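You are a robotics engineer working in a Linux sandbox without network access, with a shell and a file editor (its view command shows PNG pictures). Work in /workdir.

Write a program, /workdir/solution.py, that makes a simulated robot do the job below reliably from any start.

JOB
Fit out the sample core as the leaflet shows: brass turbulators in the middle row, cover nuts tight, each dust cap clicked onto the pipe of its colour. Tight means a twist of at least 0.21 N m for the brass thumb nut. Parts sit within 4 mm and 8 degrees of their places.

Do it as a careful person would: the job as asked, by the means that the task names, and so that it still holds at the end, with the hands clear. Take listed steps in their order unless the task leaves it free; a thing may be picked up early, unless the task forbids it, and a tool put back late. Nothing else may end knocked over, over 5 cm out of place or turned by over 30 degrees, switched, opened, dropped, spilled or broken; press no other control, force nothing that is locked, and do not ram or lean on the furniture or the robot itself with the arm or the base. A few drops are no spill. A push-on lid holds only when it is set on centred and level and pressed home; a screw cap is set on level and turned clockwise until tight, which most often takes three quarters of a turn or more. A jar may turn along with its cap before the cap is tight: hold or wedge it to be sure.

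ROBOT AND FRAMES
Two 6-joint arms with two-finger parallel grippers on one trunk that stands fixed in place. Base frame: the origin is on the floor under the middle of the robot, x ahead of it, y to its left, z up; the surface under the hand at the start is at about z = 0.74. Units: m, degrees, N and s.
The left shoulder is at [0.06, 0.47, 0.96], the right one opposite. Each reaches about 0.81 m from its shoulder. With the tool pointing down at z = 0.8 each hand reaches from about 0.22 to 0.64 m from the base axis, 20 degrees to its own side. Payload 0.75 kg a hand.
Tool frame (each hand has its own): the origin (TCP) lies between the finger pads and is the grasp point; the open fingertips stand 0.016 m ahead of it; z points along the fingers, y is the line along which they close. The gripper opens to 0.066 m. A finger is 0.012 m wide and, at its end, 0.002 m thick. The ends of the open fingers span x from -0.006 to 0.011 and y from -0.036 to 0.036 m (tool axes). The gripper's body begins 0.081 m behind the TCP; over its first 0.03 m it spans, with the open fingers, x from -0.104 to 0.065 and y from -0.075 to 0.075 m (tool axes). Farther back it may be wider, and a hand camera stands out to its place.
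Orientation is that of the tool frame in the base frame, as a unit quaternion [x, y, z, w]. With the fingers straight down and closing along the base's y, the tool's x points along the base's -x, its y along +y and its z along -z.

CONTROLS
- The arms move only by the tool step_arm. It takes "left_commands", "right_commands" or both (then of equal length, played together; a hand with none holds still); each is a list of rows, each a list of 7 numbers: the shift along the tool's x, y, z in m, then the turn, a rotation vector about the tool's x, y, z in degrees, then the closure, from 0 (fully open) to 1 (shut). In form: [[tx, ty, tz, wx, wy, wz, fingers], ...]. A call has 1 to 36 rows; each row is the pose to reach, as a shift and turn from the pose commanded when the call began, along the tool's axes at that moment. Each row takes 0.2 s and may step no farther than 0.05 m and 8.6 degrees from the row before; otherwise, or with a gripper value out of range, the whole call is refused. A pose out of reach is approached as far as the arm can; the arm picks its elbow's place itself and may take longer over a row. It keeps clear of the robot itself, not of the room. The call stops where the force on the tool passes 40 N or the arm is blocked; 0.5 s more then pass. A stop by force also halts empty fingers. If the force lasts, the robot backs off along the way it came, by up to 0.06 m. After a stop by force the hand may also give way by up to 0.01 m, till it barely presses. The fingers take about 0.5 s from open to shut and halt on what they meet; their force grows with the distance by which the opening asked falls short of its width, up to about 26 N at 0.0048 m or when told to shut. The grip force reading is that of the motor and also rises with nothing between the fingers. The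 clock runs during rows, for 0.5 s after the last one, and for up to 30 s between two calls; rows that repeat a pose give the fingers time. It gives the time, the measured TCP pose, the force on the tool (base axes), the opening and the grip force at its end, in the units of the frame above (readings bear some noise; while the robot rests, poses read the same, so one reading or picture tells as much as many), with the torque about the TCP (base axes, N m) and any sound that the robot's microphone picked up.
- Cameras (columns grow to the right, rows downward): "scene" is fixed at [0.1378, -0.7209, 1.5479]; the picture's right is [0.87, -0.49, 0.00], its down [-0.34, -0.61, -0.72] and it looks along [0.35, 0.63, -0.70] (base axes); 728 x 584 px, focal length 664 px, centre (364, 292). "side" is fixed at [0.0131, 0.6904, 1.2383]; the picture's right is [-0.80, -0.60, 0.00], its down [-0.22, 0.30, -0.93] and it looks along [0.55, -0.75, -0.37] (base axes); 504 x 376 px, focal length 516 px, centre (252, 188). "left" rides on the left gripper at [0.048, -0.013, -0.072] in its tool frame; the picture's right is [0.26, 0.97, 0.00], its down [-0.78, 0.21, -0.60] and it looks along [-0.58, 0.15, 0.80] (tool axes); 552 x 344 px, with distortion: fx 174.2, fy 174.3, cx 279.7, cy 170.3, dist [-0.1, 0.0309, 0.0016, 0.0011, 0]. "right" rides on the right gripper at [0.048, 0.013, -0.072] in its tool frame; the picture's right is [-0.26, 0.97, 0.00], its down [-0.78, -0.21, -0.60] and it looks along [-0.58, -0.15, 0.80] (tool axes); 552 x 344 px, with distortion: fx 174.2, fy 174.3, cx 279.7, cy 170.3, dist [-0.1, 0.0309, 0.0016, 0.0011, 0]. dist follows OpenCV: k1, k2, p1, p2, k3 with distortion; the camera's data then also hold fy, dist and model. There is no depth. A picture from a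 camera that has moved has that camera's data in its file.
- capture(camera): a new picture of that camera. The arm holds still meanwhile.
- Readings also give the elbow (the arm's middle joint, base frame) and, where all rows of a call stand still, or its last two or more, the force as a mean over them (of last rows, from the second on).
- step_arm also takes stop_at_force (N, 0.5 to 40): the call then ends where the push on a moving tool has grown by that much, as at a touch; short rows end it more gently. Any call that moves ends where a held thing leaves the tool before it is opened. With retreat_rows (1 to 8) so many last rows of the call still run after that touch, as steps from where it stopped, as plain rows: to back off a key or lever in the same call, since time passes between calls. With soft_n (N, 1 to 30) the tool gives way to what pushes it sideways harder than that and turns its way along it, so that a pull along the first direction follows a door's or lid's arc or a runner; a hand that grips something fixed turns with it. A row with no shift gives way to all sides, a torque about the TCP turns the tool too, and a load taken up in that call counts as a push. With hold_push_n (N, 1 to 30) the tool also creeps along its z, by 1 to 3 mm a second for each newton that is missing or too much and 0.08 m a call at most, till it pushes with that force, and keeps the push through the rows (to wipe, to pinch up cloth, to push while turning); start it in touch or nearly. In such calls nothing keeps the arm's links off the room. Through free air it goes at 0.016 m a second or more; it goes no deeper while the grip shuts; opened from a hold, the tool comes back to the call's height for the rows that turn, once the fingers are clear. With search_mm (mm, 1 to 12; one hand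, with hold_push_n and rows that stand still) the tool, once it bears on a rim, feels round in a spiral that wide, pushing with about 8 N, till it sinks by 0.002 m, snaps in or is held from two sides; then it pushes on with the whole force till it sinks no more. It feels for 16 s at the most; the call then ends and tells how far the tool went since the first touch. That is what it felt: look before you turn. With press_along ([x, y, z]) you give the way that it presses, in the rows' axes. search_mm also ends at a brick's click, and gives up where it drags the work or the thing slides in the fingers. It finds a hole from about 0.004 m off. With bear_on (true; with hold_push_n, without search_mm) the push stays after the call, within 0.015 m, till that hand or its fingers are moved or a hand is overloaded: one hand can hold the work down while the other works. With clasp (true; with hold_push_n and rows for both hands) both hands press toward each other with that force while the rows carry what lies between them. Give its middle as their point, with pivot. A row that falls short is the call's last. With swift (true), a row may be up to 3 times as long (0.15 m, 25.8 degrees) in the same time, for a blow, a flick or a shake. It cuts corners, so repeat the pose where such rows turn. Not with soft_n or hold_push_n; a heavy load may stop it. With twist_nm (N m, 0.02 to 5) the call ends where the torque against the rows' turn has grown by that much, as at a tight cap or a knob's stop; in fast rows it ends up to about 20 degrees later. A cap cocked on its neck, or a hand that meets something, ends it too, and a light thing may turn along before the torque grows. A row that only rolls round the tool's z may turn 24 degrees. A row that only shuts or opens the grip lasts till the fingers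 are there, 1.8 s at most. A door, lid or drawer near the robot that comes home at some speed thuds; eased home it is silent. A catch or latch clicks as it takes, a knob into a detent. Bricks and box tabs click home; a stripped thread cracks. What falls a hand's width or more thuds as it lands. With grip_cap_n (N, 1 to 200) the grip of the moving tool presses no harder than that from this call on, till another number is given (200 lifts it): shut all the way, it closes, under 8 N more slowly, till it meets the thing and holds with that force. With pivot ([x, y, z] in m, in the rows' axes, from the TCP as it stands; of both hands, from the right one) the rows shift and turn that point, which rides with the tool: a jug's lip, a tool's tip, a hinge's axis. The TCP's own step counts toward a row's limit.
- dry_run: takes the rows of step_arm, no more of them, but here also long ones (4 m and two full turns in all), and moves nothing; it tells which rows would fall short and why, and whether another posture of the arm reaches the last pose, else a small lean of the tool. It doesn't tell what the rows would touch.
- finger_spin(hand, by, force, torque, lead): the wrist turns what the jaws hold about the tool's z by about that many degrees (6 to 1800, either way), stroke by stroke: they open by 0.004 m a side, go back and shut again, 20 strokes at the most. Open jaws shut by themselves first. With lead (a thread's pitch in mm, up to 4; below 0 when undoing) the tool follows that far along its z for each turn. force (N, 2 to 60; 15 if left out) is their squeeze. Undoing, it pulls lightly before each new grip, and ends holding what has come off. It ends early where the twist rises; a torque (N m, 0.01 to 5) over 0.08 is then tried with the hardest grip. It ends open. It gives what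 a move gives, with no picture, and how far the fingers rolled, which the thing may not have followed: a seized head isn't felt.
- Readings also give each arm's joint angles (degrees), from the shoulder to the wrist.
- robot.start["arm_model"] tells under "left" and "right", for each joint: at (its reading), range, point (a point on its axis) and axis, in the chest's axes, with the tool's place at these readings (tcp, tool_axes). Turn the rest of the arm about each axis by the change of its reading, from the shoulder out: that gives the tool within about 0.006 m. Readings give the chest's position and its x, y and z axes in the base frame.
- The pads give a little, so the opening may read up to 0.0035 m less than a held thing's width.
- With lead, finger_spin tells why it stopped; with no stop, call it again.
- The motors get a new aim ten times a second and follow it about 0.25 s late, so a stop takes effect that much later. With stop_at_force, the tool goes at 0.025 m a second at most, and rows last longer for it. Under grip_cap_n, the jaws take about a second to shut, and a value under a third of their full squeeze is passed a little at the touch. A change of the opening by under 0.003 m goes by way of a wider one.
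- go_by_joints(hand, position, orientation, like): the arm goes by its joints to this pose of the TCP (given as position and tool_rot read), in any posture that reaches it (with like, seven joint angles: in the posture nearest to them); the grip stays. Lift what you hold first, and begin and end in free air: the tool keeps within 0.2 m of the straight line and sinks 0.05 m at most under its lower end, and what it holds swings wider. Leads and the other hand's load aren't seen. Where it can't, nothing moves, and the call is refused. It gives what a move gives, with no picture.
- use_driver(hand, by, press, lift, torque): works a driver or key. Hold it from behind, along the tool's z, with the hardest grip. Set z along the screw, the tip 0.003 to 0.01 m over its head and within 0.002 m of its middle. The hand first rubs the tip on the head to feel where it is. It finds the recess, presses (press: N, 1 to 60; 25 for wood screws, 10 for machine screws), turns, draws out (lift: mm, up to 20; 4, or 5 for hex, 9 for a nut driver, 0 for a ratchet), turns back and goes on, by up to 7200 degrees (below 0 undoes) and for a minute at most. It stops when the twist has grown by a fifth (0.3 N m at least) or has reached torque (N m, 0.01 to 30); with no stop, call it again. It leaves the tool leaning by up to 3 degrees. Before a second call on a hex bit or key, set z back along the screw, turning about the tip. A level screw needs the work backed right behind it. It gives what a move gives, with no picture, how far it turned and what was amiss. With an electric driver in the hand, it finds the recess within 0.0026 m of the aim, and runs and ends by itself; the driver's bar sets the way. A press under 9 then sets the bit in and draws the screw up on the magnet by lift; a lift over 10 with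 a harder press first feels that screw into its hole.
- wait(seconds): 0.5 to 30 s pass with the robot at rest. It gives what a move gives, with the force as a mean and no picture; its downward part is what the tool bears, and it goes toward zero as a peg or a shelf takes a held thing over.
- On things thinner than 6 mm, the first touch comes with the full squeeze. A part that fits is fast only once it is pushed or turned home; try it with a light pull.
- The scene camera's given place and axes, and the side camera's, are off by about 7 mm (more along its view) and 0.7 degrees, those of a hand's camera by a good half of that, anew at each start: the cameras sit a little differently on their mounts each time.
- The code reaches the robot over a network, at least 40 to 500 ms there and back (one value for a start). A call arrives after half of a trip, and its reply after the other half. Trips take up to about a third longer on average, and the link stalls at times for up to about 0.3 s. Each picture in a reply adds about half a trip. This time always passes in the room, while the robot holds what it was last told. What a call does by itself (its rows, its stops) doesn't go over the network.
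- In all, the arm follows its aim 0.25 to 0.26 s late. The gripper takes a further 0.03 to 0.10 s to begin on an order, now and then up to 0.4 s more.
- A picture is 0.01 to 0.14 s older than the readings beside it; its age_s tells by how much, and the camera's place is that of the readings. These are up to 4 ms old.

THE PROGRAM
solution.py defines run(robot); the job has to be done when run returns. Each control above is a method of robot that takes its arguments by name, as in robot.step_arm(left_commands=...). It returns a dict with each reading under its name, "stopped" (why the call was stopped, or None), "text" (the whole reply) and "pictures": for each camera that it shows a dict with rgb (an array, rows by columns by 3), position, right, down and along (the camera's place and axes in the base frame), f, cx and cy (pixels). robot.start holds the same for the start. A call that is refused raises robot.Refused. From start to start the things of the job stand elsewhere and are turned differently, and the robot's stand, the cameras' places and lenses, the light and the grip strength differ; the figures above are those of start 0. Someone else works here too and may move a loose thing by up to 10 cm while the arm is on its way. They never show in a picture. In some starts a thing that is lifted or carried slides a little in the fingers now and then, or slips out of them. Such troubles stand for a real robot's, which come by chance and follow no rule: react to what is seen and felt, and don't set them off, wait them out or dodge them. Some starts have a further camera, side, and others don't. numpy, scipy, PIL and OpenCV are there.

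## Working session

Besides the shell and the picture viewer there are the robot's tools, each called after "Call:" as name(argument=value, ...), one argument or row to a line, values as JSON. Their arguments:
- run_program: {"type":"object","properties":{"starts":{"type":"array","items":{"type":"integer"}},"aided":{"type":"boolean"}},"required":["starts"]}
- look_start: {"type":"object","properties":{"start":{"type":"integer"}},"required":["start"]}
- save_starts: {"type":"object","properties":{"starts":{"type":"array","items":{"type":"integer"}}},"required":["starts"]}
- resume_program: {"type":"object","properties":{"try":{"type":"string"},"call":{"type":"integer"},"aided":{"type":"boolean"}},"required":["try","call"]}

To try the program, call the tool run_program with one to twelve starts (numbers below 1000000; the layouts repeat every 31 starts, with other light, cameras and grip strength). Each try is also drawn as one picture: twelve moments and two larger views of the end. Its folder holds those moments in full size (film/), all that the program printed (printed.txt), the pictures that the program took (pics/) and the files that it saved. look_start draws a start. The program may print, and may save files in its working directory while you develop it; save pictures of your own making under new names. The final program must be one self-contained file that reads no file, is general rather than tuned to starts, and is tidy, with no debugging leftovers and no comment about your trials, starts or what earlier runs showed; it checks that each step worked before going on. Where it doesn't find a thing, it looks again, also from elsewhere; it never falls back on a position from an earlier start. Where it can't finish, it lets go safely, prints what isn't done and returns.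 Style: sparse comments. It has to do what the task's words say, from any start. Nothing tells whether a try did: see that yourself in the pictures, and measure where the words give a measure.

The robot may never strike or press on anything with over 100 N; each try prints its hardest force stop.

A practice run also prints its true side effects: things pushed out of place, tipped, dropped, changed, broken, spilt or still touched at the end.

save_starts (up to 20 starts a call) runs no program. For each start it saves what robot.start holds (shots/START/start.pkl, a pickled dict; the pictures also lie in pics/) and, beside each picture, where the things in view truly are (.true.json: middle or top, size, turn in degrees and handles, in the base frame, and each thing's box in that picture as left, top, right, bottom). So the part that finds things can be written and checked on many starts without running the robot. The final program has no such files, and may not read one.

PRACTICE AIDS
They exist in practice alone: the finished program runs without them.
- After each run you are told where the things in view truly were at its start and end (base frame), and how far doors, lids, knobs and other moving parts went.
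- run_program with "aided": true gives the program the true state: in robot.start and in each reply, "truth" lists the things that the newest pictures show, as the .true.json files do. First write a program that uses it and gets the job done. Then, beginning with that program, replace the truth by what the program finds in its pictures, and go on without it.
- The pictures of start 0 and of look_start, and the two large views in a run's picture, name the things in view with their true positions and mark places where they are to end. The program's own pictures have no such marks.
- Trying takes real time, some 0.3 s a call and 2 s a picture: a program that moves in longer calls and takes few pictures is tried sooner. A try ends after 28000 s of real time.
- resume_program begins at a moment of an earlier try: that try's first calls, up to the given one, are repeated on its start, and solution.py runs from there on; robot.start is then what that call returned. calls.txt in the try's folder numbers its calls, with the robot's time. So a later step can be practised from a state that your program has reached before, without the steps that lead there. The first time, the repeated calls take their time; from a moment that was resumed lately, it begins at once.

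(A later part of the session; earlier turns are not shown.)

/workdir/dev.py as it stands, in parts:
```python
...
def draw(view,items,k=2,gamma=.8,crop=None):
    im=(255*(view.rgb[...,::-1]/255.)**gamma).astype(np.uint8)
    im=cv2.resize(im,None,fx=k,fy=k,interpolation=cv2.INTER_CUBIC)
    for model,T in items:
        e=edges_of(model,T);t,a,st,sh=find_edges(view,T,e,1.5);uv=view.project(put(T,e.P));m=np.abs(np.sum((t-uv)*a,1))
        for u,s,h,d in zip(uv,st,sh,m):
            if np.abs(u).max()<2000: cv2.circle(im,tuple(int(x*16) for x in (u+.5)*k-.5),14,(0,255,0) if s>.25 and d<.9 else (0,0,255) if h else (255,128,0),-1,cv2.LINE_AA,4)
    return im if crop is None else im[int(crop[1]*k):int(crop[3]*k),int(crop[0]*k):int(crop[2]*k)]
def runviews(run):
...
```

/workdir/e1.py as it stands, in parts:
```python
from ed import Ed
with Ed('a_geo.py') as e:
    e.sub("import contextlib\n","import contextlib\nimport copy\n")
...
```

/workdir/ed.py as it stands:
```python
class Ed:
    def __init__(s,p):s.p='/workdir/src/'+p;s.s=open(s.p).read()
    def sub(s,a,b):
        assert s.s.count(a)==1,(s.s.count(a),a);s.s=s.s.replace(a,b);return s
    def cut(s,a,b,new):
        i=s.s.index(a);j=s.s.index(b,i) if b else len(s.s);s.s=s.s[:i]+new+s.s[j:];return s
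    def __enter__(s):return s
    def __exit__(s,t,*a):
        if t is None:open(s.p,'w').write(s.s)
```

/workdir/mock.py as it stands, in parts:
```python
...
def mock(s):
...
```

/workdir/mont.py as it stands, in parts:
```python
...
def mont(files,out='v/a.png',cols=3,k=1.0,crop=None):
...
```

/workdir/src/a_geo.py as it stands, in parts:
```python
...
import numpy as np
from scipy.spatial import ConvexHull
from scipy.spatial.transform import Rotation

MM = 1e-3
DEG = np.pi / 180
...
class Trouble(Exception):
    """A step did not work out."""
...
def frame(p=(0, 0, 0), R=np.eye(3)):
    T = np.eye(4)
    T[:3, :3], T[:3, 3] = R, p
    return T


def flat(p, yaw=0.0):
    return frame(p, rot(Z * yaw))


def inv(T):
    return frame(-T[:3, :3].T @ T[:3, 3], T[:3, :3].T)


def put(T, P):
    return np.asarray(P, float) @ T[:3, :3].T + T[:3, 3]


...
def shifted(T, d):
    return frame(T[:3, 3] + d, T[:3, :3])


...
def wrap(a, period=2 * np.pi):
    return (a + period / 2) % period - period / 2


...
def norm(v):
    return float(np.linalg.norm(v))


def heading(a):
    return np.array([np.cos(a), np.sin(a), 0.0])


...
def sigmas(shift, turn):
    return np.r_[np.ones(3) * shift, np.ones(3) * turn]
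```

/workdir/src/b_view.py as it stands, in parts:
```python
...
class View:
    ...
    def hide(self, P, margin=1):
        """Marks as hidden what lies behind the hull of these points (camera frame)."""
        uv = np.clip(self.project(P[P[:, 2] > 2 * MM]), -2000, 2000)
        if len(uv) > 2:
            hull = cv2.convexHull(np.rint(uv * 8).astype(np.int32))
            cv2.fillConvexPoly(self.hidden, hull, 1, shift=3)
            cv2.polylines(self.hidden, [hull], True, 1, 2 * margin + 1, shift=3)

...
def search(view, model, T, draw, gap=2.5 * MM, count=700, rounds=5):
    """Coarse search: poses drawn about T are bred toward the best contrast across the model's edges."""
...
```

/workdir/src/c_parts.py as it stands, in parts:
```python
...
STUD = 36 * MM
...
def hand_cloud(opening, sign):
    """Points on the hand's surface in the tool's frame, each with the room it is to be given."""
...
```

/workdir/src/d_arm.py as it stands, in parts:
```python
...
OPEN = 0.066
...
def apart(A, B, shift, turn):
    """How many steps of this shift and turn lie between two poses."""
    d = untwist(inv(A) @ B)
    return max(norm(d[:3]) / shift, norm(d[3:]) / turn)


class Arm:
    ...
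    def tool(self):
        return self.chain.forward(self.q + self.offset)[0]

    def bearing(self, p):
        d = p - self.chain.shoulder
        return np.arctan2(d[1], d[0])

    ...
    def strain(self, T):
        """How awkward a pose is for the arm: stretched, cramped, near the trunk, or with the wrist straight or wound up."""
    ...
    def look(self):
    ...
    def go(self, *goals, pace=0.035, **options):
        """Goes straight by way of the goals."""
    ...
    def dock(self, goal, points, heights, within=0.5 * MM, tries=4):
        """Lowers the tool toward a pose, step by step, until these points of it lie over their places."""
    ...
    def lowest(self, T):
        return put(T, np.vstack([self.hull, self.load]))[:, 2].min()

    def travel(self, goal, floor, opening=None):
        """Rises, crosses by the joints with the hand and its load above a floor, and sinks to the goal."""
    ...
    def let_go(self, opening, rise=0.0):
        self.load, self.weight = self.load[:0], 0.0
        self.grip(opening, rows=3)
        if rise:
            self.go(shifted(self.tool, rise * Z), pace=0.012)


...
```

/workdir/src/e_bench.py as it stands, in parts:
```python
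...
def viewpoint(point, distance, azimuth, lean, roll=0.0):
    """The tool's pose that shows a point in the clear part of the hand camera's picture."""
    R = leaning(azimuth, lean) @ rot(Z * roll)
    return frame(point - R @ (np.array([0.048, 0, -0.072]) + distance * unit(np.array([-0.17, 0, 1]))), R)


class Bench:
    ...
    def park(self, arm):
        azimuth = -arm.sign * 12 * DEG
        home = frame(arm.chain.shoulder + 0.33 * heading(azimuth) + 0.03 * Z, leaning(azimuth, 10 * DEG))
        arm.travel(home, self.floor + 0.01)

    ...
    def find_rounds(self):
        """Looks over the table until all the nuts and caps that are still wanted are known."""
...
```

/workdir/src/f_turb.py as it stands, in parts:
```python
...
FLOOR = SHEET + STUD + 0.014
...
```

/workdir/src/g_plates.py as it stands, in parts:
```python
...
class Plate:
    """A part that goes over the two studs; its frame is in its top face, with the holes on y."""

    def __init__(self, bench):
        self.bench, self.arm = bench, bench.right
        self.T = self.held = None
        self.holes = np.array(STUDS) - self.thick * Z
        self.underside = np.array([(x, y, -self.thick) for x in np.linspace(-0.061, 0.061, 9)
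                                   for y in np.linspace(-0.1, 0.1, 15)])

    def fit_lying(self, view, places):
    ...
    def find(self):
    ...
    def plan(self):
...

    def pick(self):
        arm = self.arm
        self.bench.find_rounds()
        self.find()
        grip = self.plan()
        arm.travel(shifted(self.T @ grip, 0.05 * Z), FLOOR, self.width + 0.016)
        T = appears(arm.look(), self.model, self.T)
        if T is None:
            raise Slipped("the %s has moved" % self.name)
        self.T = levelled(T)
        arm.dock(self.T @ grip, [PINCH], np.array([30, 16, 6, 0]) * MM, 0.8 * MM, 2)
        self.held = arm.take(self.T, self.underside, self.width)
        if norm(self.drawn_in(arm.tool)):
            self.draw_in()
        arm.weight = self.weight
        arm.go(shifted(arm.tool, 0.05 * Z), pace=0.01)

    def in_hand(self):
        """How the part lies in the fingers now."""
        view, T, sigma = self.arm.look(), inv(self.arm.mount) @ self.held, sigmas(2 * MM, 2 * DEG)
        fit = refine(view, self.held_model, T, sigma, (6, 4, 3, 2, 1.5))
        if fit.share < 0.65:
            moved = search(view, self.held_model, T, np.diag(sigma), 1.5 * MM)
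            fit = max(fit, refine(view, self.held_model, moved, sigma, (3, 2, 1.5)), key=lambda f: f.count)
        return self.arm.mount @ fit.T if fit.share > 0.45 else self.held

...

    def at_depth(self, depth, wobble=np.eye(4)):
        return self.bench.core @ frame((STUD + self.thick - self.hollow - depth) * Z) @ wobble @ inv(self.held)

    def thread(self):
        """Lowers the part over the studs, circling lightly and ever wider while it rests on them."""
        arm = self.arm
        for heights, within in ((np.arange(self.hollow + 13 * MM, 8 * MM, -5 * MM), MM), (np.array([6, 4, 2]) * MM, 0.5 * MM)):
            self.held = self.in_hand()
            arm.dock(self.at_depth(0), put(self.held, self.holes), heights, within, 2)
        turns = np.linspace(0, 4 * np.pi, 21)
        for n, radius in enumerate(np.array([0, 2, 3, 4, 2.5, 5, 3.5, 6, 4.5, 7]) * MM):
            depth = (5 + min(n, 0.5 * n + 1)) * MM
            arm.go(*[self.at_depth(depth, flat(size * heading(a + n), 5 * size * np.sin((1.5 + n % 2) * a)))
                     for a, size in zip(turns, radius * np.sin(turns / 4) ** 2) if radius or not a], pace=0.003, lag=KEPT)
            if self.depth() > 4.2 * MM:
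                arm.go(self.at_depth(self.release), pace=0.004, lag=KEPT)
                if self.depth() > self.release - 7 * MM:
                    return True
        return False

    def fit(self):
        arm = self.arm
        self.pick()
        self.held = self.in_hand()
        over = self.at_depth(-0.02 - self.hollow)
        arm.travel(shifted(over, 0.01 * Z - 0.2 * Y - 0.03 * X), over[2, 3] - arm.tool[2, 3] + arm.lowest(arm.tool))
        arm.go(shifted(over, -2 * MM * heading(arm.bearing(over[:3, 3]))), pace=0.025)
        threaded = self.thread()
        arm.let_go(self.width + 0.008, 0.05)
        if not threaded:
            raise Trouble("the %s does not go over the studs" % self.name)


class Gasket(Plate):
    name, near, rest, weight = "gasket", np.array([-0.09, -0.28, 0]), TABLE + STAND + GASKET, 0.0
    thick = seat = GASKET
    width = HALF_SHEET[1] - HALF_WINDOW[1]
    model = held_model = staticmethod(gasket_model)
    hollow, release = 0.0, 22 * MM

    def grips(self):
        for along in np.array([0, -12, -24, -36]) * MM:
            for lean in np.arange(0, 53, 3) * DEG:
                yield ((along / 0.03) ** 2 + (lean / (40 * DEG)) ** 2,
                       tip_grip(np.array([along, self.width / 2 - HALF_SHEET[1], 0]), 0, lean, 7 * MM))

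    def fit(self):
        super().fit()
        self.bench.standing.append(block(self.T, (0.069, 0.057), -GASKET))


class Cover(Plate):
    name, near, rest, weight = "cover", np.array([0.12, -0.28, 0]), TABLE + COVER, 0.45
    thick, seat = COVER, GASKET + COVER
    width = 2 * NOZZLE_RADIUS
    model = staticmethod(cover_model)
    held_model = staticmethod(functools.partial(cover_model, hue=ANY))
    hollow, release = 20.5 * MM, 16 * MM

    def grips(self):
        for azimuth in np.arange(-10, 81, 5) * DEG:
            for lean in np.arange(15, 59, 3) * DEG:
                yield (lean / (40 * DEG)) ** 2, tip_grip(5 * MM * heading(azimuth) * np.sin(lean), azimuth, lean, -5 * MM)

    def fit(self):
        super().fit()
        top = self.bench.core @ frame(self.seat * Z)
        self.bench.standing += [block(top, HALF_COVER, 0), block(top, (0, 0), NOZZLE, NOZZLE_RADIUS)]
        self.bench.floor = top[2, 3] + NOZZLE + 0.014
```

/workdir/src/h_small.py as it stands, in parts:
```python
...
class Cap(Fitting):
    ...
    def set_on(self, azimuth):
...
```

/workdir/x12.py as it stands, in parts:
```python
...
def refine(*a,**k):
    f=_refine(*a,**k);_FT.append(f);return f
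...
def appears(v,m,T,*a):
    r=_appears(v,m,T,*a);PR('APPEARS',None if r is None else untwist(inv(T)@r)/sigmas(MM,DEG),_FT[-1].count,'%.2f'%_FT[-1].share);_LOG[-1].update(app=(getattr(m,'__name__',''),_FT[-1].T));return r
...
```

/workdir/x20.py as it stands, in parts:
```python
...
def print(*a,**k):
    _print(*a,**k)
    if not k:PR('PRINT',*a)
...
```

```bash
cd /workdir; cat dev.py | sed -n 12,60p; cat t71.py; cat src/b_view.py
```

```text
def draw(view,items,k=2,gamma=.8,crop=None):
    im=(255*(view.rgb[...,::-1]/255.)**gamma).astype(np.uint8)
    im=cv2.resize(im,None,fx=k,fy=k,interpolation=cv2.INTER_CUBIC)
    for model,T in items:
        e=edges_of(model,T);t,a,st,sh=find_edges(view,T,e,1.5);uv=view.project(put(T,e.P));m=np.abs(np.sum((t-uv)*a,1))
        for u,s,h,d in zip(uv,st,sh,m):
            if np.abs(u).max()<2000: cv2.circle(im,tuple(int(x*16) for x in (u+.5)*k-.5),14,(0,255,0) if s>.25 and d<.9 else (0,0,255) if h else (255,128,0),-1,cv2.LINE_AA,4)
    return im if crop is None else im[int(crop[1]*k):int(crop[3]*k),int(crop[0]*k):int(crop[2]*k)]
def runviews(run):
    L=pickle.load(open(f'/workdir/runs/{run}/log.pkl','rb'))
    fs=[f for f in sorted(glob.glob(f'/workdir/runs/{run}/pics/*.png'),key=lambda f:int(os.path.basename(f).split('_')[0])) if not os.path.basename(f).startswith('000') and f.endswith(('left.png','right.png'))]
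    V=[]
    for f,p in zip(fs[-len(L['pics']):],L['pics']):
        r=p['read'];v=View(dict(rgb=cv2.imread(f)[...,::-1],position=r[:3,3],right=r[:3,0],down=r[:3,1],along=r[:3,2],f=p['f'][0],fy=p['f'][1],cx=p['c'][0]+.5,cy=p['c'][1]+.5,dist=p['dist']))
        v.pose=p['pose'];v.file=f
        for k in('n','side','q','tool','mount','opening','truth'): setattr(v,k,p[k])
        v.log=p
        for side in(-1,1):
            for hull in FINGER_HULLS: v.hide(put(inv(v.mount),filled(finger_points(v.opening,side,hull))))
        V.append(v)
    return L,V
def zoom(v,p,half=40,k=6,gamma=.8,items=()):
    u=v.project(put(inv(v.pose),p));h=np.broadcast_to(half,2);x=int(np.clip(u[0]-h[0],0,v.size[0]-2*h[0]));y=int(np.clip(u[1]-h[1],0,v.size[1]-2*h[1]))
    return draw(v,items,k,gamma,(x,y,x+2*h[0],y+2*h[1]))
def posed(run):
    L,V=runviews(run);s=start(int(run.split('start')[1])%31)
    for v in V:
        ch=Chain(s['arm_model'][v.side],np.round(s['chest position'],2));a=L['arms'][v.side]
        v.tool=ch.forward(v.q+a['offset'])[0];v.mount=a['mount'];v.pose=v.tool@v.mount
    return L,V
def measure(make,th,sig,items,reaches=(4,3,2,1.5,1.5),slack=(.3*MM,.06*DEG)):
    """items: (view, place of the model in the room); th shared"""
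    th=np.array(th,float);th0=th.copy();n=len(th);T0=[inv(v.pose)@P for v,P in items];Ts=list(T0);sig=np.maximum(np.broadcast_to(sig,n),1e-8)
    for reach in reaches:
        H=np.diag(sig**-2.);g=-(th-th0)/sig**2;loc=[];al=[]
        for (v,_),T,P0 in zip(items,Ts,T0):
            eye=inv(T)[:3,3];e=make(th)(eye).done();t,a,st,sh=find_edges(v,T,e,reach)
            f=lambda P,T:np.sum((v.project(put(T,P))-t)*a,1)
            r=f(e.P,T);Jt=[]
            for d in np.eye(n)*1e-7:
                P=make(th+d)(eye).done().P;Jt.append((f(P,T)-r)/1e-7 if len(P)==len(r) else r*0)
            Jt=np.column_stack(Jt);Jp=np.column_stack([(f(e.P,twist(d)@T)-r)/1e-6 for d in np.eye(6)*1e-6])
            w=st/(1+(r/(.4*reach))**2)**2/.4**2;W=sigmas(*slack)**-2
            A=Jp.T@(Jp*w[:,None])+np.diag(W);B=Jp.T@(Jt*w[:,None]);gp=-Jp.T@(w*r)-W*untwist(T@inv(P0));Ai=np.linalg.inv(A)
            H=H+Jt.T@(Jt*w[:,None])-B.T@Ai@B;g=g-Jt.T@(w*r)-B.T@Ai@gp;loc.append((Ai,B,gp));al+=list(np.abs(r[st>.25]))
        d=np.linalg.solve(H,g);th=th+d;Ts=[twist(Ai@(gp-B@d))@T for T,(Ai,B,gp) in zip(Ts,loc)]
    return th,Ts,(round(np.median(al),2),len(al)),np.sqrt(np.diag(np.linalg.inv(H)))
def plan(v,T,half,step=.25*MM,gamma=.8):
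    li,seen,g=v.plan_view(inv(v.pose)@T,half,step)
from dev import *
KINDS={k.name:k for k in(THUMB_NUT,RED_CAP,BLUE_CAP)}
def show(run,ns,lead=None):
    L,V=runviews(run);ims=[]
    for v in V:
        if v.n not in ns:continue
        if 'held' in v.log and v.log.get('name') in KINDS:
            T=inv(v.mount)@v.log['held'];ims.append(zoom(v,(v.pose@T)[:3,3],50,3.6,items=[(KINDS[v.log['name']].model,T)]))
        for name,p,yaw,turns,*ld in v.log.get('sights',[])[:1]:
            P=Loose(KINDS[name],p,yaw,turns);G=[Loose(P.kind,p,yaw,t) for t in(0,2)]+[Loose(P.kind,p,yaw+n*TURN/8,1) for n in range(8)]
            part,fit=max((g.fitted(v) for g in G),key=lambda s:2*s[1].count-s[1].shown.sum())
            h=50 if norm(v.pose[:3,3]-p)<.2 else 25;ims.append(zoom(v,p,h,180/h,items=[(P.kind.model,fit.T)]))
    return ims
if __name__=='__main__':
    mont(show('035_start1',(60,70,79,82,84,91,101,141,150))+show('035_start2',(65,74,84,87,137,142)),cols=5)
# ---------------------------------------------------------------- pictures and edge fitting

LIGHT, WARM, GREEN, RED, BLUE, YELLOW, ANY = range(7)
HUES = np.array([[0.3, 0.4, 0.3], [1.0, -0.6, -0.4], [-1.0, 1.0, 0.0], [1.0, -1.0, 0.0],
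                 [-0.5, -0.5, 1.0], [0.7, 0.3, -1.0], [0, 0, 0]], np.float32)


def logs(light):
    return np.log(light + 0.006) / 2.2


def fallen(step, hue, fall):
    """How much of the expected fall in hue a step in colour shows."""
    size = np.linalg.norm(step @ HUES[:3].T * np.float32([1, 2, 2]), axis=-1) if np.any(hue == ANY) else 0
    return np.where(hue == ANY, size, np.sum(step * HUES[hue], -1)) / fall


class View:
    """One picture, with its lens and its camera's place: as read, and as best known."""

    def __init__(self, pic):
        self.rgb = np.ascontiguousarray(pic["rgb"])
        self.read = frame(pic["position"], squared_up(np.transpose([pic["right"], pic["down"], pic["along"]])))
        self.pose = self.read
        self.f = np.array([pic["f"], pic.get("fy", pic["f"])], float)
        self.c = np.array([pic["cx"], pic["cy"]], float) - 0.5
        self.dist = np.array(pic.get("dist", np.zeros(5)), float)
        self.size = np.array(self.rgb.shape[1::-1])
        self.hidden = np.zeros(self.rgb.shape[:2], np.uint8)
        self.light = (self.rgb.astype(np.float32) / 255) ** 2.2
        self.softened = logs(cv2.GaussianBlur(self.light, (0, 0), 0.6))

    def project(self, P):
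        z = np.maximum(P[..., 2], 1e-3)
        x, y = np.clip(P[..., 0] / z, -3, 3), np.clip(P[..., 1] / z, -3, 3)
        k1, k2, p1, p2, k3 = self.dist
        r = x * x + y * y
        g = 1 + r * (k1 + r * (k2 + r * k3))
        bent = np.stack([x * g + 2 * p1 * x * y + p2 * (r + 2 * x * x),
                         y * g + p1 * (r + 2 * y * y) + 2 * p2 * x * y], -1)
        return bent * self.f + self.c

    def rays(self, uv):
        K = np.array([[self.f[0], 0, self.c[0]], [0, self.f[1], self.c[1]], [0, 0, 1]])
        uv = np.asarray(uv, float)
        n = cv2.undistortPointsIter(uv.reshape(-1, 1, 2), K, self.dist, None, None, (3, 40, 1e-8))
        return np.concatenate([n.reshape(uv.shape), np.ones(uv.shape[:-1] + (1,))], -1)

    def sees(self, uv, margin=3):
        inside = np.all((uv > margin) & (uv < self.size - 1 - margin), -1)
        i = np.clip(np.rint(uv).astype(int), 0, self.size - 1)
        return inside & (self.hidden[i[..., 1], i[..., 0]] == 0)

    def hide(self, P, margin=1):
        """Marks as hidden what lies behind the hull of these points (camera frame)."""
        uv = np.clip(self.project(P[P[:, 2] > 2 * MM]), -2000, 2000)
        if len(uv) > 2:
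            hull = cv2.convexHull(np.rint(uv * 8).astype(np.int32))
            cv2.fillConvexPoly(self.hidden, hull, 1, shift=3)
            cv2.polylines(self.hidden, [hull], True, 1, 2 * margin + 1, shift=3)

    def sample(self, uv, picture=None):
        m = uv.reshape(len(uv), -1, 2).astype(np.float32)
        got = cv2.remap(self.light if picture is None else picture, m, None, cv2.INTER_LINEAR,
                        borderMode=cv2.BORDER_REPLICATE)
        return got.reshape(uv.shape[:-1] + (3,))

    def plan_view(self, T, half, step):
        """The plane z = 0 of T (in the camera's frame) seen square on; rows run along its x."""
        xs, ys = (np.arange(-h, h + step / 2, step) for h in half)
        grid = np.stack(np.broadcast_arrays(xs[:, None], ys[None, :], 0.0), -1)
        uv = self.project(put(T, grid))
        return self.sample(uv), self.sees(uv, 1), grid


class Edges:
    """Points on a model's outlines, each with its tangent, its outward side and the hue that falls there."""

    def __init__(self):
        self.parts = []

    def add(self, P, tangent, out, hue, fall, tag=0):
        n = len(P)
        if n:
            self.parts.append(np.column_stack([P, np.broadcast_to(tangent, (n, 3)), np.broadcast_to(out, (n, 3)),
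                                               np.full(n, hue), np.full(n, fall), np.full(n, tag)]))

    def line(self, a, b, out, hue, fall, step=5 * MM, tag=0):
        a, b = np.asarray(a, float), np.asarray(b, float)
        n = max(2, int(norm(b - a) / step))
        self.add(a + (np.arange(n)[:, None] + 0.5) / n * (b - a), unit(b - a), out, hue, fall, tag)

    def circle(self, centre, radius, hue, fall, n=20, facing=None, tag=0):
        a = (np.arange(n) + 0.5) * 2 * np.pi / n
        out = np.column_stack([np.cos(a), np.sin(a), np.zeros(n)])
        if facing is not None:
            out = out[out @ unit(facing * (X + Y)) > 0.15]
        self.add(np.asarray(centre) + radius * out, np.cross(Z, out), out, hue, fall, tag)

    def slab(self, eye, half, low, high, hue, fall, step=5 * MM, window=False, tag=0):
        """The outline of a flat box, or of a window in one, seen from above."""
        for out, along, d, w in ((X, Y, *half), (-X, Y, *half), (Y, X, *half[::-1]), (-Y, X, *half[::-1])):
            near = (eye @ out > d) != window
            mid = d * out + (low if near else high) * Z
            ends = (w - 2 * MM) * along
            self.line(mid - ends, mid + ends, -out if window else out, hue, fall, step, tag)

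    def done(self):
        e = np.vstack(self.parts)
        self.P, self.tangent, self.out = e[:, :3], e[:, 3:6], e[:, 6:9]
        self.hue, self.fall, self.tag = e[:, 9].astype(int), e[:, 10], e[:, 11].astype(int)
        return self


class Fit:
    """A model's pose in the camera's frame, and how much of its outline was found."""

    def __init__(self, T, found, shown, tag, rms, cov):
        self.T, self.found, self.shown, self.tag, self.rms, self.cov = T, found, shown, tag, rms, cov
        self.count = int(found.sum())
        self.share = self.count / max(int(shown.sum()), 1)


def edges_of(model, T):
    return model(inv(T)[:3, 3]).done()


def find_edges(view, T, e, reach):
    """Looks across each model edge for the nearest fitting step in its hue."""
    P = put(T, e.P)
    uv = view.project(P)
    along = unit(view.project(P + 1e-4 * e.tangent @ T[:3, :3].T) - uv)
    across = np.column_stack([-along[:, 1], along[:, 0]])
    across *= np.sign(np.sum(across * (view.project(P + 1e-4 * e.out @ T[:3, :3].T) - uv), 1))[:, None]
    shown = view.sees(uv) & view.sees(uv + 1.5 * across) & view.sees(uv - 1.5 * across) & (P[:, 2] > 0.01)
    s = np.arange(-np.ceil(reach) - 4, np.ceil(reach) + 4.1, 0.5)
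    line = uv[:, None] + s[:, None] * across[:, None]
    light = sum(view.sample(line + k * along[:, None]) for k in (-0.8, 0, 0.8)) / 3
    c = logs(light)
    drop = np.zeros(c.shape[:2])
    drop[:, 3:-3] = fallen((c[:, :-6] + c[:, 1:-5] + c[:, 2:-4] - c[:, 4:-2] - c[:, 5:-1] - c[:, 6:]) / 3,
                           e.hue[:, None], e.fall[:, None])
    peak = (drop >= np.roll(drop, 1, 1)) & (drop > np.roll(drop, -1, 1)) & (drop > 0.2) & (np.abs(s) < reach + 1)
    merit = np.minimum(drop, 1.0) * np.exp(-0.5 * (s / (0.8 * reach)) ** 2) * peak
    k, rows = merit.argmax(1), np.arange(len(P))
    offset = s[k]
    for _ in range(2):  # the edge lies where the light is halfway between that of its two sides
        mid = np.rint((offset - s[0]) / 0.5).astype(int)
        near = light[rows[:, None], np.clip(mid[:, None] + np.arange(-5, 6), 0, len(s) - 1)]
        a, b = near[:, :2].mean(1), near[:, -2:].mean(1)
        w = np.where(e.hue[:, None] == ANY, unit(logs(a) - logs(b)), HUES[e.hue]) / ((a + b) / 2 + 0.006)
        span = np.sum((a - b) * w, 1)
        part = np.einsum("nsc,nc->ns", near[:, 2:-2] - b[:, None], w) / np.where(abs(span) > 1e-3, span, 1)[:, None]
        offset = np.clip(s[0] + 0.5 * (mid + np.clip(part, 0, 1).sum(1) - 3.5), s[k] - 1.5, s[k] + 1.5)
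    found = shown & (merit[rows, k] > 0) & view.sees(uv + offset[:, None] * across)
    return uv + offset[:, None] * across, across, np.minimum(drop[rows, k], 1.0) * found, shown


def refine(view, model, T, sigma, reaches=(5, 3, 2, 1.5), prior=None):
    """Gauss-Newton fit of a model's pose to the edges in a picture; sigma is how well the prior is known."""
    prior = T if prior is None else prior
    sigma = np.maximum(sigma, 1e-7)
    for reach in reaches:
        e = edges_of(model, T)
        target, across, strength, shown = find_edges(view, T, e, reach)
        for scale in (0.5 * reach, 0.3 * reach, 0.25 * reach):
            uv = view.project(put(T, e.P))
            miss = np.sum((target - uv) * across, 1)
            J = np.column_stack([np.sum((view.project(put(T @ twist(d), e.P)) - uv) * across, 1) / 1e-6
                                 for d in np.eye(6) * 1e-6])
            w = strength / (1 + (miss / scale) ** 2) ** 2 / (0.5 + 0.5 * scale) ** 2
            H = J.T @ (J * w[:, None]) + np.diag(sigma ** -2.0)
            T = T @ twist(np.linalg.solve(H, J.T @ (w * miss) + untwist(inv(T) @ prior) / sigma ** 2))
    miss = np.sum((target - view.project(put(T, e.P))) * across, 1)
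    found = (strength > 0.25) & (np.abs(miss) < 0.9)
    rms = float(np.sqrt(np.mean(miss[found] ** 2))) if found.any() else 9.0
    return Fit(T, found, shown, e.tag, rms, np.linalg.inv(H))


def contrast(view, e, T, moves, gap, pick=slice(None)):
    """How well each of a model's edge points lies on an edge of the picture, for many moves of a pose."""
    P = np.stack([e.P[pick] - gap * e.out[pick], e.P[pick] + gap * e.out[pick]]).reshape(-1, 3)
    R = T[:3, :3] @ Rotation.from_rotvec(moves[:, 3:]).as_matrix()
    Q = P.astype(np.float32) @ R.transpose(0, 2, 1).astype(np.float32) + put(T, moves[:, :3])[:, None]
    uv = view.project(Q).reshape(len(moves), 2, -1, 2)
    value = view.sample(uv, view.softened)
    gain = fallen(value[:, 0] - value[:, 1], e.hue[pick], e.fall[pick])
    gain = np.where(e.hue[pick] == ANY, np.tanh(gain), np.clip(gain, -0.5, 1))
    return np.where(view.sees(uv, 1).all(1), gain, 0.25)


def search(view, model, T, draw, gap=2.5 * MM, count=700, rounds=5):
    """Coarse search: poses drawn about T are bred toward the best contrast across the model's edges."""
    rng = np.random.default_rng(0)
    e = edges_of(model, T)
    uv = view.project(put(T, e.P))
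    pick = np.flatnonzero(np.all((uv > -40) & (uv < view.size + 40), 1))
    if len(pick) < 8:
        return T
    pick = rng.permutation(pick)[:140]
    z = rng.normal(size=(3 * count, draw.shape[1]))
    z[0] = 0
    for k in range(rounds):
        score = contrast(view, e, T, z @ draw.T, gap, pick).sum(1) - 0.5 * np.sum(z * z, 1)
        best = z[np.argsort(-score)[:max(3, 24 >> k)]]
        z = best[rng.integers(len(best), size=count)] + rng.normal(size=(count, z.shape[1])) * 0.3 * 0.62 ** k
        z[:len(best)] = best
    return T @ twist(draw @ best[0])


def match(view, model, T, sigma, gap, count=300):
    """The best pose near T for a model whose edges may have any hue, and how clear its outline is there."""
    T = search(view, model, T, np.diag(sigma), gap, count)
    return T, float(contrast(view, edges_of(model, T), T, np.zeros((1, 6)), gap).mean())


def spread(T, sigma, swing):
    """Columns that span where a thing may appear: its own doubt, and the camera's swinging about the hand."""
    R, p = T[:3, :3], T[:3, 3] - 0.09 * Z
    return np.column_stack([np.diag(sigma)] + [swing * np.r_[R.T @ np.cross(a, p), R.T @ a] for a in np.eye(3)])


def appears(view, model, T, share=0.5):
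    """Where a level thing that is expected at T appears to lie from the arm's present posture."""
    T = inv(view.pose) @ T
    T = search(view, model, T, spread(T, sigmas(2.5 * MM, DEG) * (1, 1, 1, 0.1, 0.1, 1), 0.3 * DEG), 1.5 * MM, 400)
    fit = refine(view, model, T, sigmas(4 * MM, 0.5 * DEG), (3, 2, 1.5))
    return view.pose @ fit.T if fit.count > 60 and fit.share > share else None


def scan(view, model, centre, half, yaws, gap=4 * MM, step=2.5 * MM, keep=4):
    """Slides a flat model over a level patch of the room and gives its likeliest places."""
    pad = int(0.14 / step)
    light, seen, grid = view.plan_view(inv(view.pose) @ frame(centre), np.add(half, pad * step), step)
    hues = logs(cv2.GaussianBlur(light, (0, 0), 0.8)) @ HUES.T
    hues[~seen] = np.nan
    hues = np.ascontiguousarray(hues.transpose(2, 0, 1))
    rows, cols = np.subtract(seen.shape, 2 * pad)
    best, turn = np.full((rows, cols), -1e9), np.zeros((rows, cols))
    for yaw in yaws:
        e = edges_of(model, flat(-Z, yaw))
        pick = np.flatnonzero(np.abs(e.P[:, 2]) < 5 * MM)
        score = np.zeros((rows, cols), np.float32)
        for n in pick[::1 + len(pick) // 110]:
            (a, b), (c, d) = (pad + np.rint(put(flat(0, yaw), e.P[n] + g * e.out[n])[:2] / step).astype(int)
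                              for g in (-gap, gap))
            gain = (hues[e.hue[n], a:a + rows, b:b + cols] - hues[e.hue[n], c:c + rows, d:d + cols]) / e.fall[n]
            score += np.nan_to_num(np.clip(gain, -0.5, 1), nan=0.1)
        turn[score > best] = yaw
        best = np.maximum(best, score)
    places = []
    for _ in range(keep):
        i, j = np.unravel_index(best.argmax(), best.shape)
        places.append(flat(centre + grid[i + pad, j + pad], turn[i, j]))
        best[max(i - 5, 0):i + 6, max(j - 5, 0):j + 6] = -1e9
    return places


def tone(view, P):
    uv = view.project(put(inv(view.pose), P))
    seen = view.sees(uv, 1)
    return np.median(logs(view.sample(uv[seen][None]))[0] @ HUES.T, 0) if seen.mean() > 0.4 else None


def spots(view, hue, centre, half, keep=8):
    """Where a level patch of the room shows small spots of a hue."""
    light, seen, grid = view.plan_view(inv(view.pose) @ frame(centre), half, 2 * MM)
    value = logs(light) @ HUES[hue]
    value = np.where(seen, value - np.median(value[seen] if seen.any() else 0), 0).astype(np.float32)
    score = cv2.GaussianBlur(value, (0, 0), 3) - cv2.GaussianBlur(value, (0, 0), 9)
    peaks = np.argwhere((score == cv2.dilate(score, np.ones((9, 9)))) & (score > 0.08))
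    return [centre + grid[i, j] for i, j in sorted(peaks, key=lambda peak: -score[tuple(peak)])[:keep]]
```

```bash
cd /workdir; cat > t81.py <<'EOF'
from dev import *
ims=[]
for r,ns in (('042_start26',(313,321,328,340)),('042_start1',(316,323,331,346)),('042_start4',(348,))):
    L,V=runviews(r)
    for v in V:
        if v.n in ns and 'held' in v.log:
            ims.append(draw(v,[(Cover.held_model,inv(v.mount)@v.log['held'])],k=1.2))
mont(ims,cols=3)
EOF
python t81.py; cat mont.py
```

```text
import sys,cv2,numpy as np
def mont(files,out='v/a.png',cols=3,k=1.0,crop=None):
    ims=[]
    for f in files:
        im=cv2.imread(f) if isinstance(f,str) else f
        if crop: im=im[crop[1]:crop[3],crop[0]:crop[2]]
        im=cv2.resize(im,None,fx=k,fy=k,interpolation=cv2.INTER_CUBIC if k>1 else cv2.INTER_AREA)
        if isinstance(f,str): cv2.putText(im,f.split('/')[-1][:-4],(4,16),0,.55,(0,255,255),1)
        ims.append(im)
    H=max(i.shape[0] for i in ims);W=max(i.shape[1] for i in ims)
    ims=[cv2.copyMakeBorder(i,0,H-i.shape[0]+2,0,W-i.shape[1]+2,cv2.BORDER_CONSTANT) for i in ims]
    while len(ims)%cols: ims.append(np.zeros_like(ims[0]))
    cv2.imwrite(out,np.vstack([np.hstack(ims[i:i+cols]) for i in range(0,len(ims),cols)]))
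if __name__=='__main__':
    import argparse
    a=argparse.ArgumentParser();a.add_argument('f',nargs='+');a.add_argument('-o',default='v/a.png');a.add_argument('-c',type=int,default=3);a.add_argument('-k',type=float,default=1);a.add_argument('-r',type=int,nargs=4)
    a=a.parse_args();mont(a.f,a.o,a.c,a.k,a.r)
```

View /workdir/v/a.png

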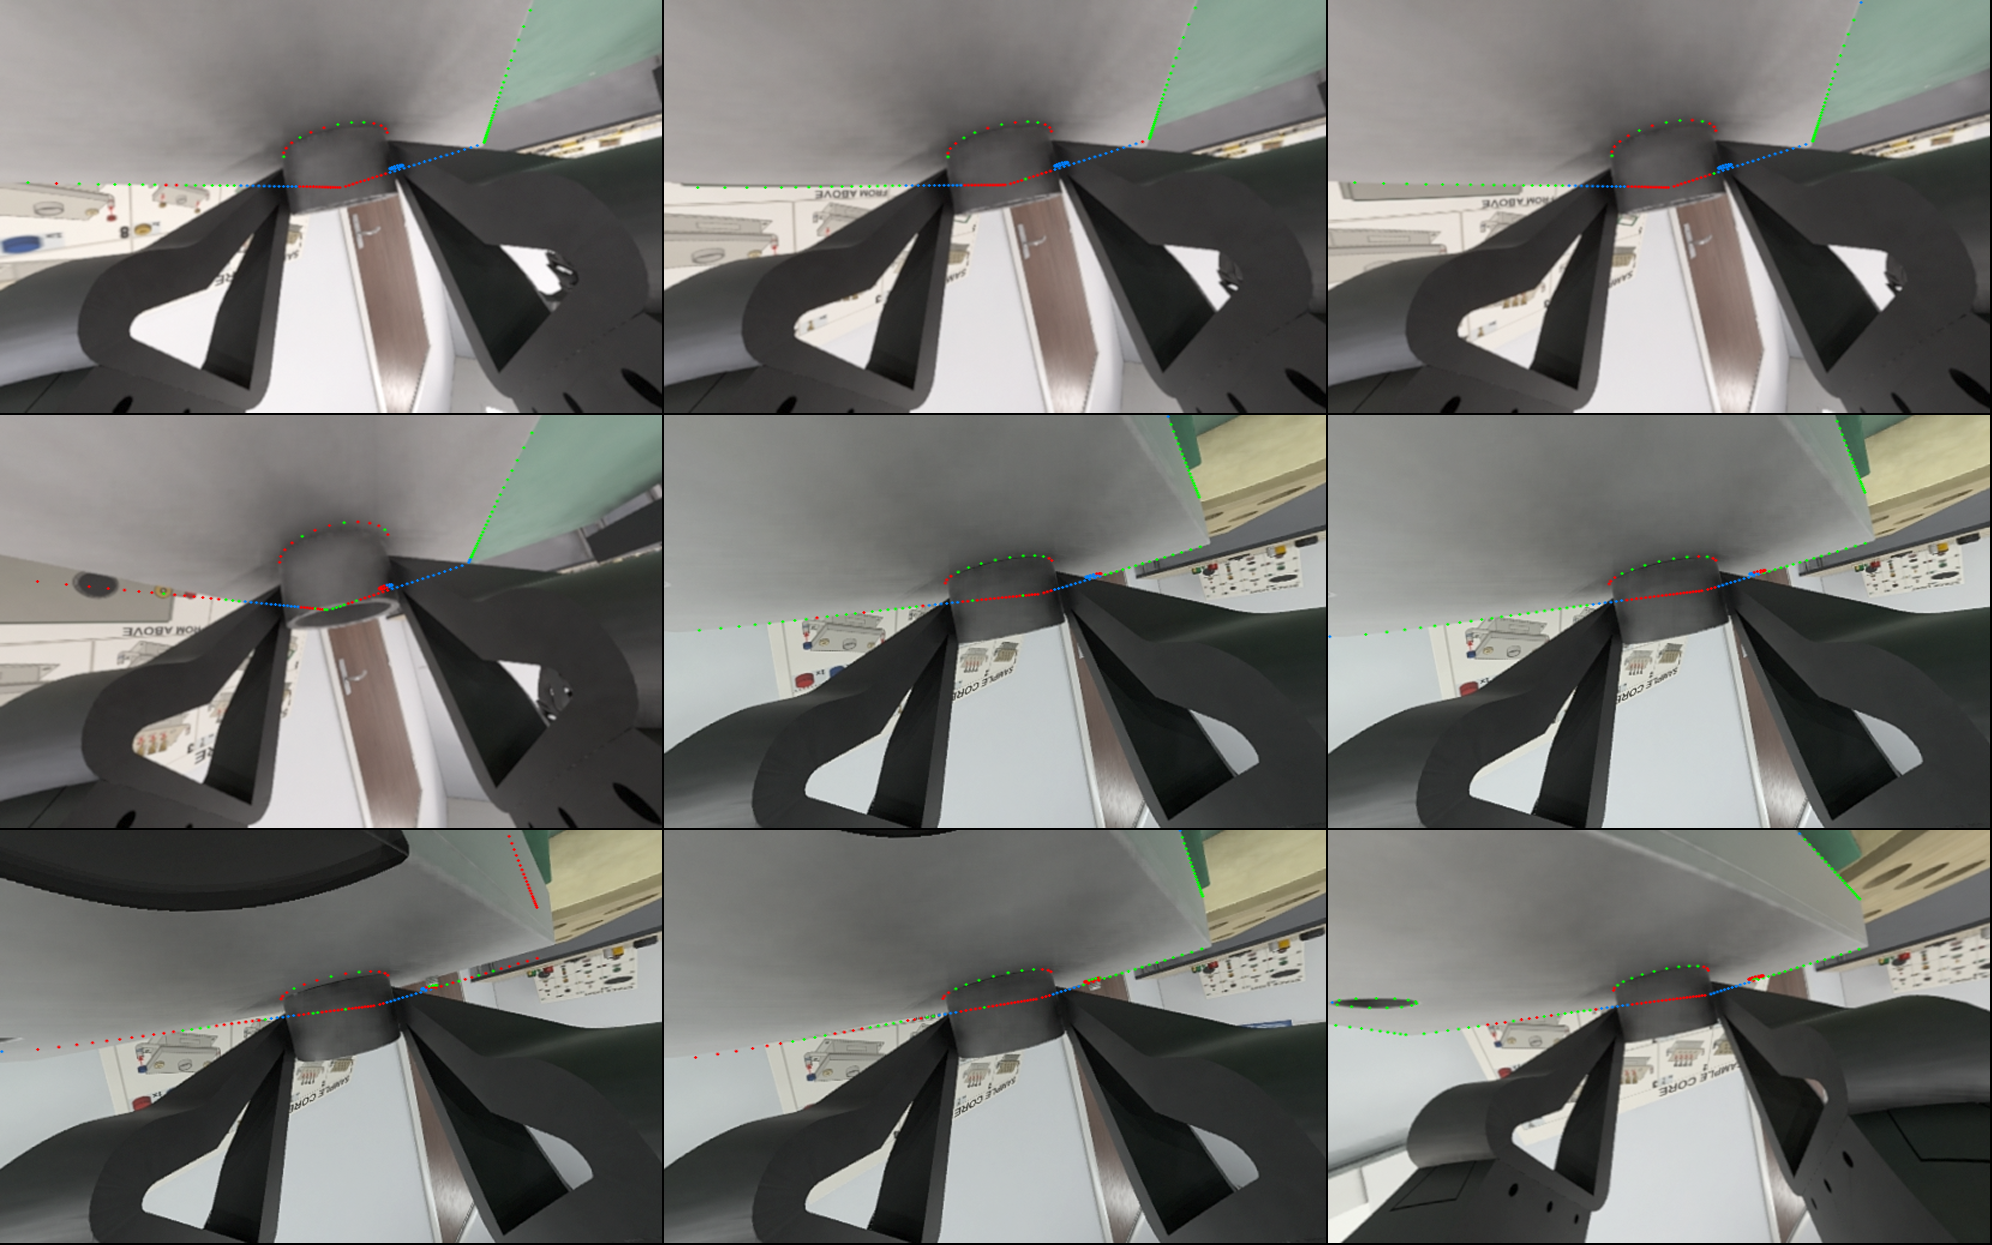

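```bash
cd /workdir; cp -r src src_bak4; cat > e3.py <<'EOF'
from ed import Ed
with Ed('a_geo.py') as e:
    e.sub("from scipy.spatial import ConvexHull\n","from scipy.spatial import ConvexHull, KDTree\n")
with Ed('g_plates.py') as e:
    e.sub('''    """A part that goes over the two studs; its frame is in its top face, with the holes on y."""
''','''    """A part that the right hand sets over the two studs while the left one watches.

    Its frame is in its top face, with the holes on y.
    """
''')
    e.sub("        self.T = self.held = None\n","        self.T = self.held = self.trim = None\n")
    e.sub('''    def pick(self):
        arm = self.arm
        self.bench.find_rounds()
        self.find()
        grip = self.plan()
''','''    def lookout(self, grip):
        """The left hand's pose that has the core in view and leaves room for the right one."""
        left, core = self.bench.left, self.bench.core
        carried = np.vstack([put(grip, hand_cloud(OPEN, self.arm.sign)[0]), self.underside * (X + Y)])
        taken = KDTree(np.vstack([put(core, carried) + height * Z for height in (0.03, 0.06, 0.09)]))
        options = [(left.strain(T) + distance / 0.02 + ((lean - 33) / 12) ** 2 + (swing / 25) ** 2, T)
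                   for distance in np.arange(0.2, 0.37, 0.02) for swing in range(-40, 21, 10) for lean in range(21, 52, 6)
                   for T in [viewpoint(core[:3, 3] + 0.02 * Z, distance, left.bearing(core[:3, 3]) + swing * DEG, lean * DEG)]]
        for cost, T in sorted(options, key=lambda option: option[0]):
            if cost < np.inf and taken.query(put(T, hand_cloud(OPEN, left.sign)[0]))[0].min() > 0.035:
                return T
        raise Trouble("there is no room to watch the %s" % self.name)

    def keep_watch(self, grip):
        """Posts the left hand, and ties its pictures to what the part is to lie on."""
        left, base = self.bench.left, self.bench.core @ frame((self.seat - self.thick) * Z)
        left.travel(self.lookout(grip), FLOOR, OPEN)
        seen = appears(left.look(), self.base_model, base)
        if seen is None:
            raise Trouble("the place of the %s is not in sight" % self.name)
        self.trim = base @ inv(seen)

    def watch(self):
        view, hand = self.bench.left.look(), hand_cloud(round(self.arm.opening, 3), self.arm.sign)[0]
        view.pose = self.trim @ view.pose
        for piece in (hand[hand[:, 2] > -0.06], hand[hand[:, 2] < -0.05]):
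            view.hide(put(inv(view.pose) @ self.arm.tool, piece), 2)
        return view

    def pick(self, grip):
        arm = self.arm
''')
    e.cut('''    def in_hand(self):''','''    def at_depth(''','''    def pose_in(self, view, expected):
        """Where a picture shows the part; None if it is not about where it is expected."""
        T, sigma = inv(view.pose) @ expected, sigmas(2 * MM, 1.5 * DEG)
        starts = [T] + [search(view, self.held_model, T, np.diag(k * sigma), 1.5 * MM, 400) for k in (1, 2)]
        fit = max((refine(view, self.held_model, start, 2 * sigma, (3, 2, 1.5)) for start in starts),
                  key=lambda fit: 2 * fit.count - fit.shown.sum())
        return view.pose @ fit.T if fit.count > 50 and fit.share > 0.55 else None

    def track(self, view):
        """Notes how the part lies in the fingers now."""
        seen = self.pose_in(view, self.arm.tool @ self.held)
        if seen is not None:
            self.held = inv(self.arm.tool) @ seen

    def depth_of(self, T):
        """How far the higher of the two holes has come down its stud."""
        return STUD - put(inv(self.bench.core) @ T, self.holes)[:, 2].max() - self.hollow

    def depth(self):
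        self.track(self.watch())
        return self.depth_of(self.arm.tool @ self.held)

''')
    e.cut('''        for heights, within in ((np.arange(self.hollow''','''        turns = np.linspace''','''        for heights, within in ((np.arange(self.hollow + 13 * MM, 8 * MM, -5 * MM), MM), ((6 * MM, 4 * MM), 0.6 * MM),
                                ((2.5 * MM,), 0.5 * MM)):
            self.track(self.watch())
            arm.dock(self.at_depth(0), put(self.held, self.holes), heights, within, 2)
''')
    e.sub('''            if self.depth() > 4.2 * MM:
''','''            if self.depth() > 3 * MM:
''')
    e.sub('''                if self.depth() > self.release - 7 * MM:
                    return True
        return False
''','''                if self.depth() > 6.5 * MM:
                    return
''')
    e.cut('''    def fit(self):
        arm = self.arm
        self.pick()''','''class Gasket(Plate):''','''    def set_on(self):
        arm = self.arm
        self.track(arm.look())
        over = self.at_depth(-0.02 - self.hollow)
        arm.travel(shifted(over, 0.01 * Z - 0.2 * Y - 0.03 * X), over[2, 3] - arm.tool[2, 3] + arm.lowest(arm.tool))
        arm.go(shifted(over, -2 * MM * heading(arm.bearing(over[:3, 3]))), pace=0.025)
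        self.thread()
        arm.let_go(self.width + 0.007, 0.05)
        place = self.bench.core @ frame(self.seat * Z)
        seen = self.pose_in(self.watch(), place)
        if seen is None or apart(seen, place, 4 * MM, 2 * DEG) > 1:
            raise Trouble("the %s has not come down on its seat" % self.name)

    def fit(self):
        self.bench.find_rounds()
        self.find()
        grip = self.plan()
        try:
            self.keep_watch(grip)
            self.pick(grip)
            self.set_on()
        finally:
            self.bench.park(self.bench.left)


''')
    e.sub('''    model = held_model = staticmethod(gasket_model)
    hollow, release = 0.0, 22 * MM
''','''    model = held_model = staticmethod(gasket_model)
    base_model = staticmethod(core_model)
    hollow, release = 0.0, 15 * MM
''')
    e.sub('''    hollow, release = 20.5 * MM, 16 * MM
''','''    base_model = staticmethod(gasket_model)
    hollow, release = 20.5 * MM, 14 * MM
''')
EOF
python e3.py; cat > t82.py <<'EOF'
from mock import *
for s in range(31):
    B=mock(s);o='%d core %.0f %.0f'%(s,*(B.core[:2,3]*1e3))
    for C,nm in((Gasket,'header gasket'),(Cover,'header cover')):
        P=C(B);t=[t for t in B.tr if t['name']==nm][0];P.T=flat([*t['centre'][:2],P.rest],wrap((t['yaw']+90)*DEG,np.pi))
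        g=P.plan();T=P.lookout(g);eye=put(T,[.048,0,-.072])-B.core[:3,3]
        o+=' | lean %.0f az %.0f -> d %.0f lean %.0f sw %.0f str %.1f low %.0f'%(np.degrees(np.arccos(-g[2,2])),np.degrees(np.arctan2(-g[0,1],g[1,1])),1e3*norm(eye-.02*Z),np.degrees(np.arccos(-T[2,2])),(np.arctan2(-T[0,1],T[1,1])-B.left.bearing(B.core[:3,3]))/DEG,B.left.strain(T),1e3*B.left.lowest(T))
    print(o)
EOF
python t82.py
```

```text
0 core 540 -66 | lean 12 az -0 -> d 220 lean 33 sw 0 str 0.7 low 943 | lean 27 az 30 -> d 260 lean 45 sw -10 str 0.0 low 950
1 core 590 34 | lean 51 az -0 -> d 220 lean 33 sw -20 str 0.0 low 943 | lean 57 az 55 -> d 240 lean 39 sw -20 str 0.0 low 949
2 core 536 -76 | lean 9 az -0 -> d 220 lean 33 sw 0 str 1.1 low 943 | lean 30 az 20 -> d 260 lean 45 sw -20 str 0.0 low 950
3 core 536 -32 | lean 15 az -0 -> d 220 lean 33 sw -10 str 0.0 low 943 | lean 33 az 35 -> d 260 lean 45 sw -10 str 0.0 low 950
4 core 634 26 | lean 51 az -0 -> d 240 lean 39 sw -10 str 0.0 low 949 | lean 57 az 40 -> d 240 lean 45 sw -20 str 0.0 low 939
5 core 528 -18 | lean 15 az -0 -> d 220 lean 33 sw -10 str 0.0 low 943 | lean 36 az 40 -> d 240 lean 45 sw -20 str 0.0 low 939
6 core 532 -70 | lean 9 az -0 -> d 220 lean 33 sw 0 str 0.5 low 943 | lean 30 az 30 -> d 260 lean 45 sw -10 str 0.0 low 950
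7 core 550 -44 | lean 15 az -0 -> d 220 lean 33 sw -10 str 0.3 low 943 | lean 33 az 50 -> d 260 lean 39 sw -10 str 0.0 low 962
8 core 592 -50 | lean 51 az -0 -> d 240 lean 39 sw 0 str 0.0 low 949 | lean 48 az 40 -> d 240 lean 45 sw -10 str 0.0 low 939
9 core 548 -62 | lean 12 az -0 -> d 240 lean 39 sw 0 str 0.0 low 949 | lean 30 az 25 -> d 260 lean 45 sw -20 str 0.0 low 950
10 core 594 14 | lean 39 az -0 -> d 220 lean 33 sw -20 str 0.4 low 943 | lean 54 az 50 -> d 240 lean 39 sw -20 str 0.0 low 949
11 core 536 30 | lean 51 az -0 -> d 220 lean 33 sw -20 str 0.0 low 943 | lean 45 az 50 -> d 240 lean 39 sw -20 str 0.0 low 949
12 core 540 22 | lean 33 az -0 -> d 220 lean 33 sw -10 str 0.0 low 943 | lean 45 az 50 -> d 240 lean 39 sw -20 str 0.0 low 949
13 core 530 -76 | lean 6 az -0 -> d 220 lean 33 sw 0 str 0.7 low 943 | lean 27 az 30 -> d 260 lean 45 sw -10 str 0.0 low 950
14 core 542 -70 | lean 6 az -0 -> d 220 lean 33 sw -0 str 1.0 low 943 | lean 27 az 30 -> d 260 lean 45 sw -10 str 0.0 low 950
15 core 580 -6 | lean 51 az -0 -> d 240 lean 33 sw -10 str 0.0 low 958 | lean 48 az 35 -> d 240 lean 45 sw -20 str 0.0 low 939
16 core 538 -64 | lean 12 az -0 -> d 220 lean 33 sw 0 str 0.5 low 943 | lean 27 az 45 -> d 240 lean 45 sw -20 str 0.0 low 939
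17 core 542 34 | lean 51 az -0 -> d 220 lean 33 sw -20 str 0.0 low 943 | lean 48 az 40 -> d 240 lean 45 sw -20 str 0.0 low 939
18 core 544 44 | lean 36 az -0 -> d 220 lean 33 sw -20 str 0.0 low 943 | lean 54 az 25 -> d 240 lean 45 sw -30 str 0.0 low 939
19 core 534 -48 | lean 12 az -0 -> d 220 lean 33 sw 0 str 0.0 low 943 | lean 30 az 40 -> d 240 lean 45 sw -20 str 0.0 low 939
20 core 530 42 | lean 33 az -0 -> d 220 lean 33 sw -20 str 0.0 low 943 | lean 48 az 60 -> d 240 lean 39 sw -10 str 0.0 low 949
21 core 574 -20 | lean 18 az -0 -> d 240 lean 33 sw -10 str 0.0 low 958 | lean 48 az 15 -> d 260 lean 45 sw -30 str 0.0 low 950
22 core 532 -26 | lean 15 az -0 -> d 220 lean 33 sw -10 str 0.0 low 943 | lean 33 az 40 -> d 240 lean 45 sw -20 str 0.0 low 939
23 core 534 -66 | lean 12 az -0 -> d 220 lean 33 sw 0 str 0.4 low 943 | lean 27 az 40 -> d 260 lean 39 sw -20 str 0.0 low 962
24 core 524 -142 | lean 0 az -0 -> d 240 lean 45 sw 0 str 0.0 low 939 | lean 39 az 25 -> d 260 lean 45 sw -10 str 0.0 low 950
25 core 530 -20 | lean 18 az -0 -> d 220 lean 33 sw -10 str 0.0 low 943 | lean 54 az -5 -> d 320 lean 39 sw -10 str 0.0 low 1002
26 core 540 42 | lean 45 az -0 -> d 220 lean 33 sw -20 str 0.0 low 943 | lean 51 az 65 -> d 240 lean 39 sw -10 str 0.0 low 949
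27 core 532 -72 | lean 9 az -0 -> d 220 lean 33 sw 0 str 0.6 low 943 | lean 27 az 20 -> d 260 lean 45 sw -20 str 0.0 low 950
28 core 516 -62 | lean 6 az -0 -> d 220 lean 33 sw 0 str 0.0 low 943 | lean 30 az 45 -> d 260 lean 39 sw -10 str 0.0 low 962
29 core 546 -22 | lean 12 az -0 -> d 220 lean 33 sw -10 str 0.0 low 943 | lean 36 az 30 -> d 260 lean 45 sw -10 str 0.0 low 950
30 core 586 -58 | lean 18 az -0 -> d 240 lean 39 sw 0 str 0.0 low 949 | lean 42 az 30 -> d 260 lean 45 sw -10 str 0.0 low 950
```

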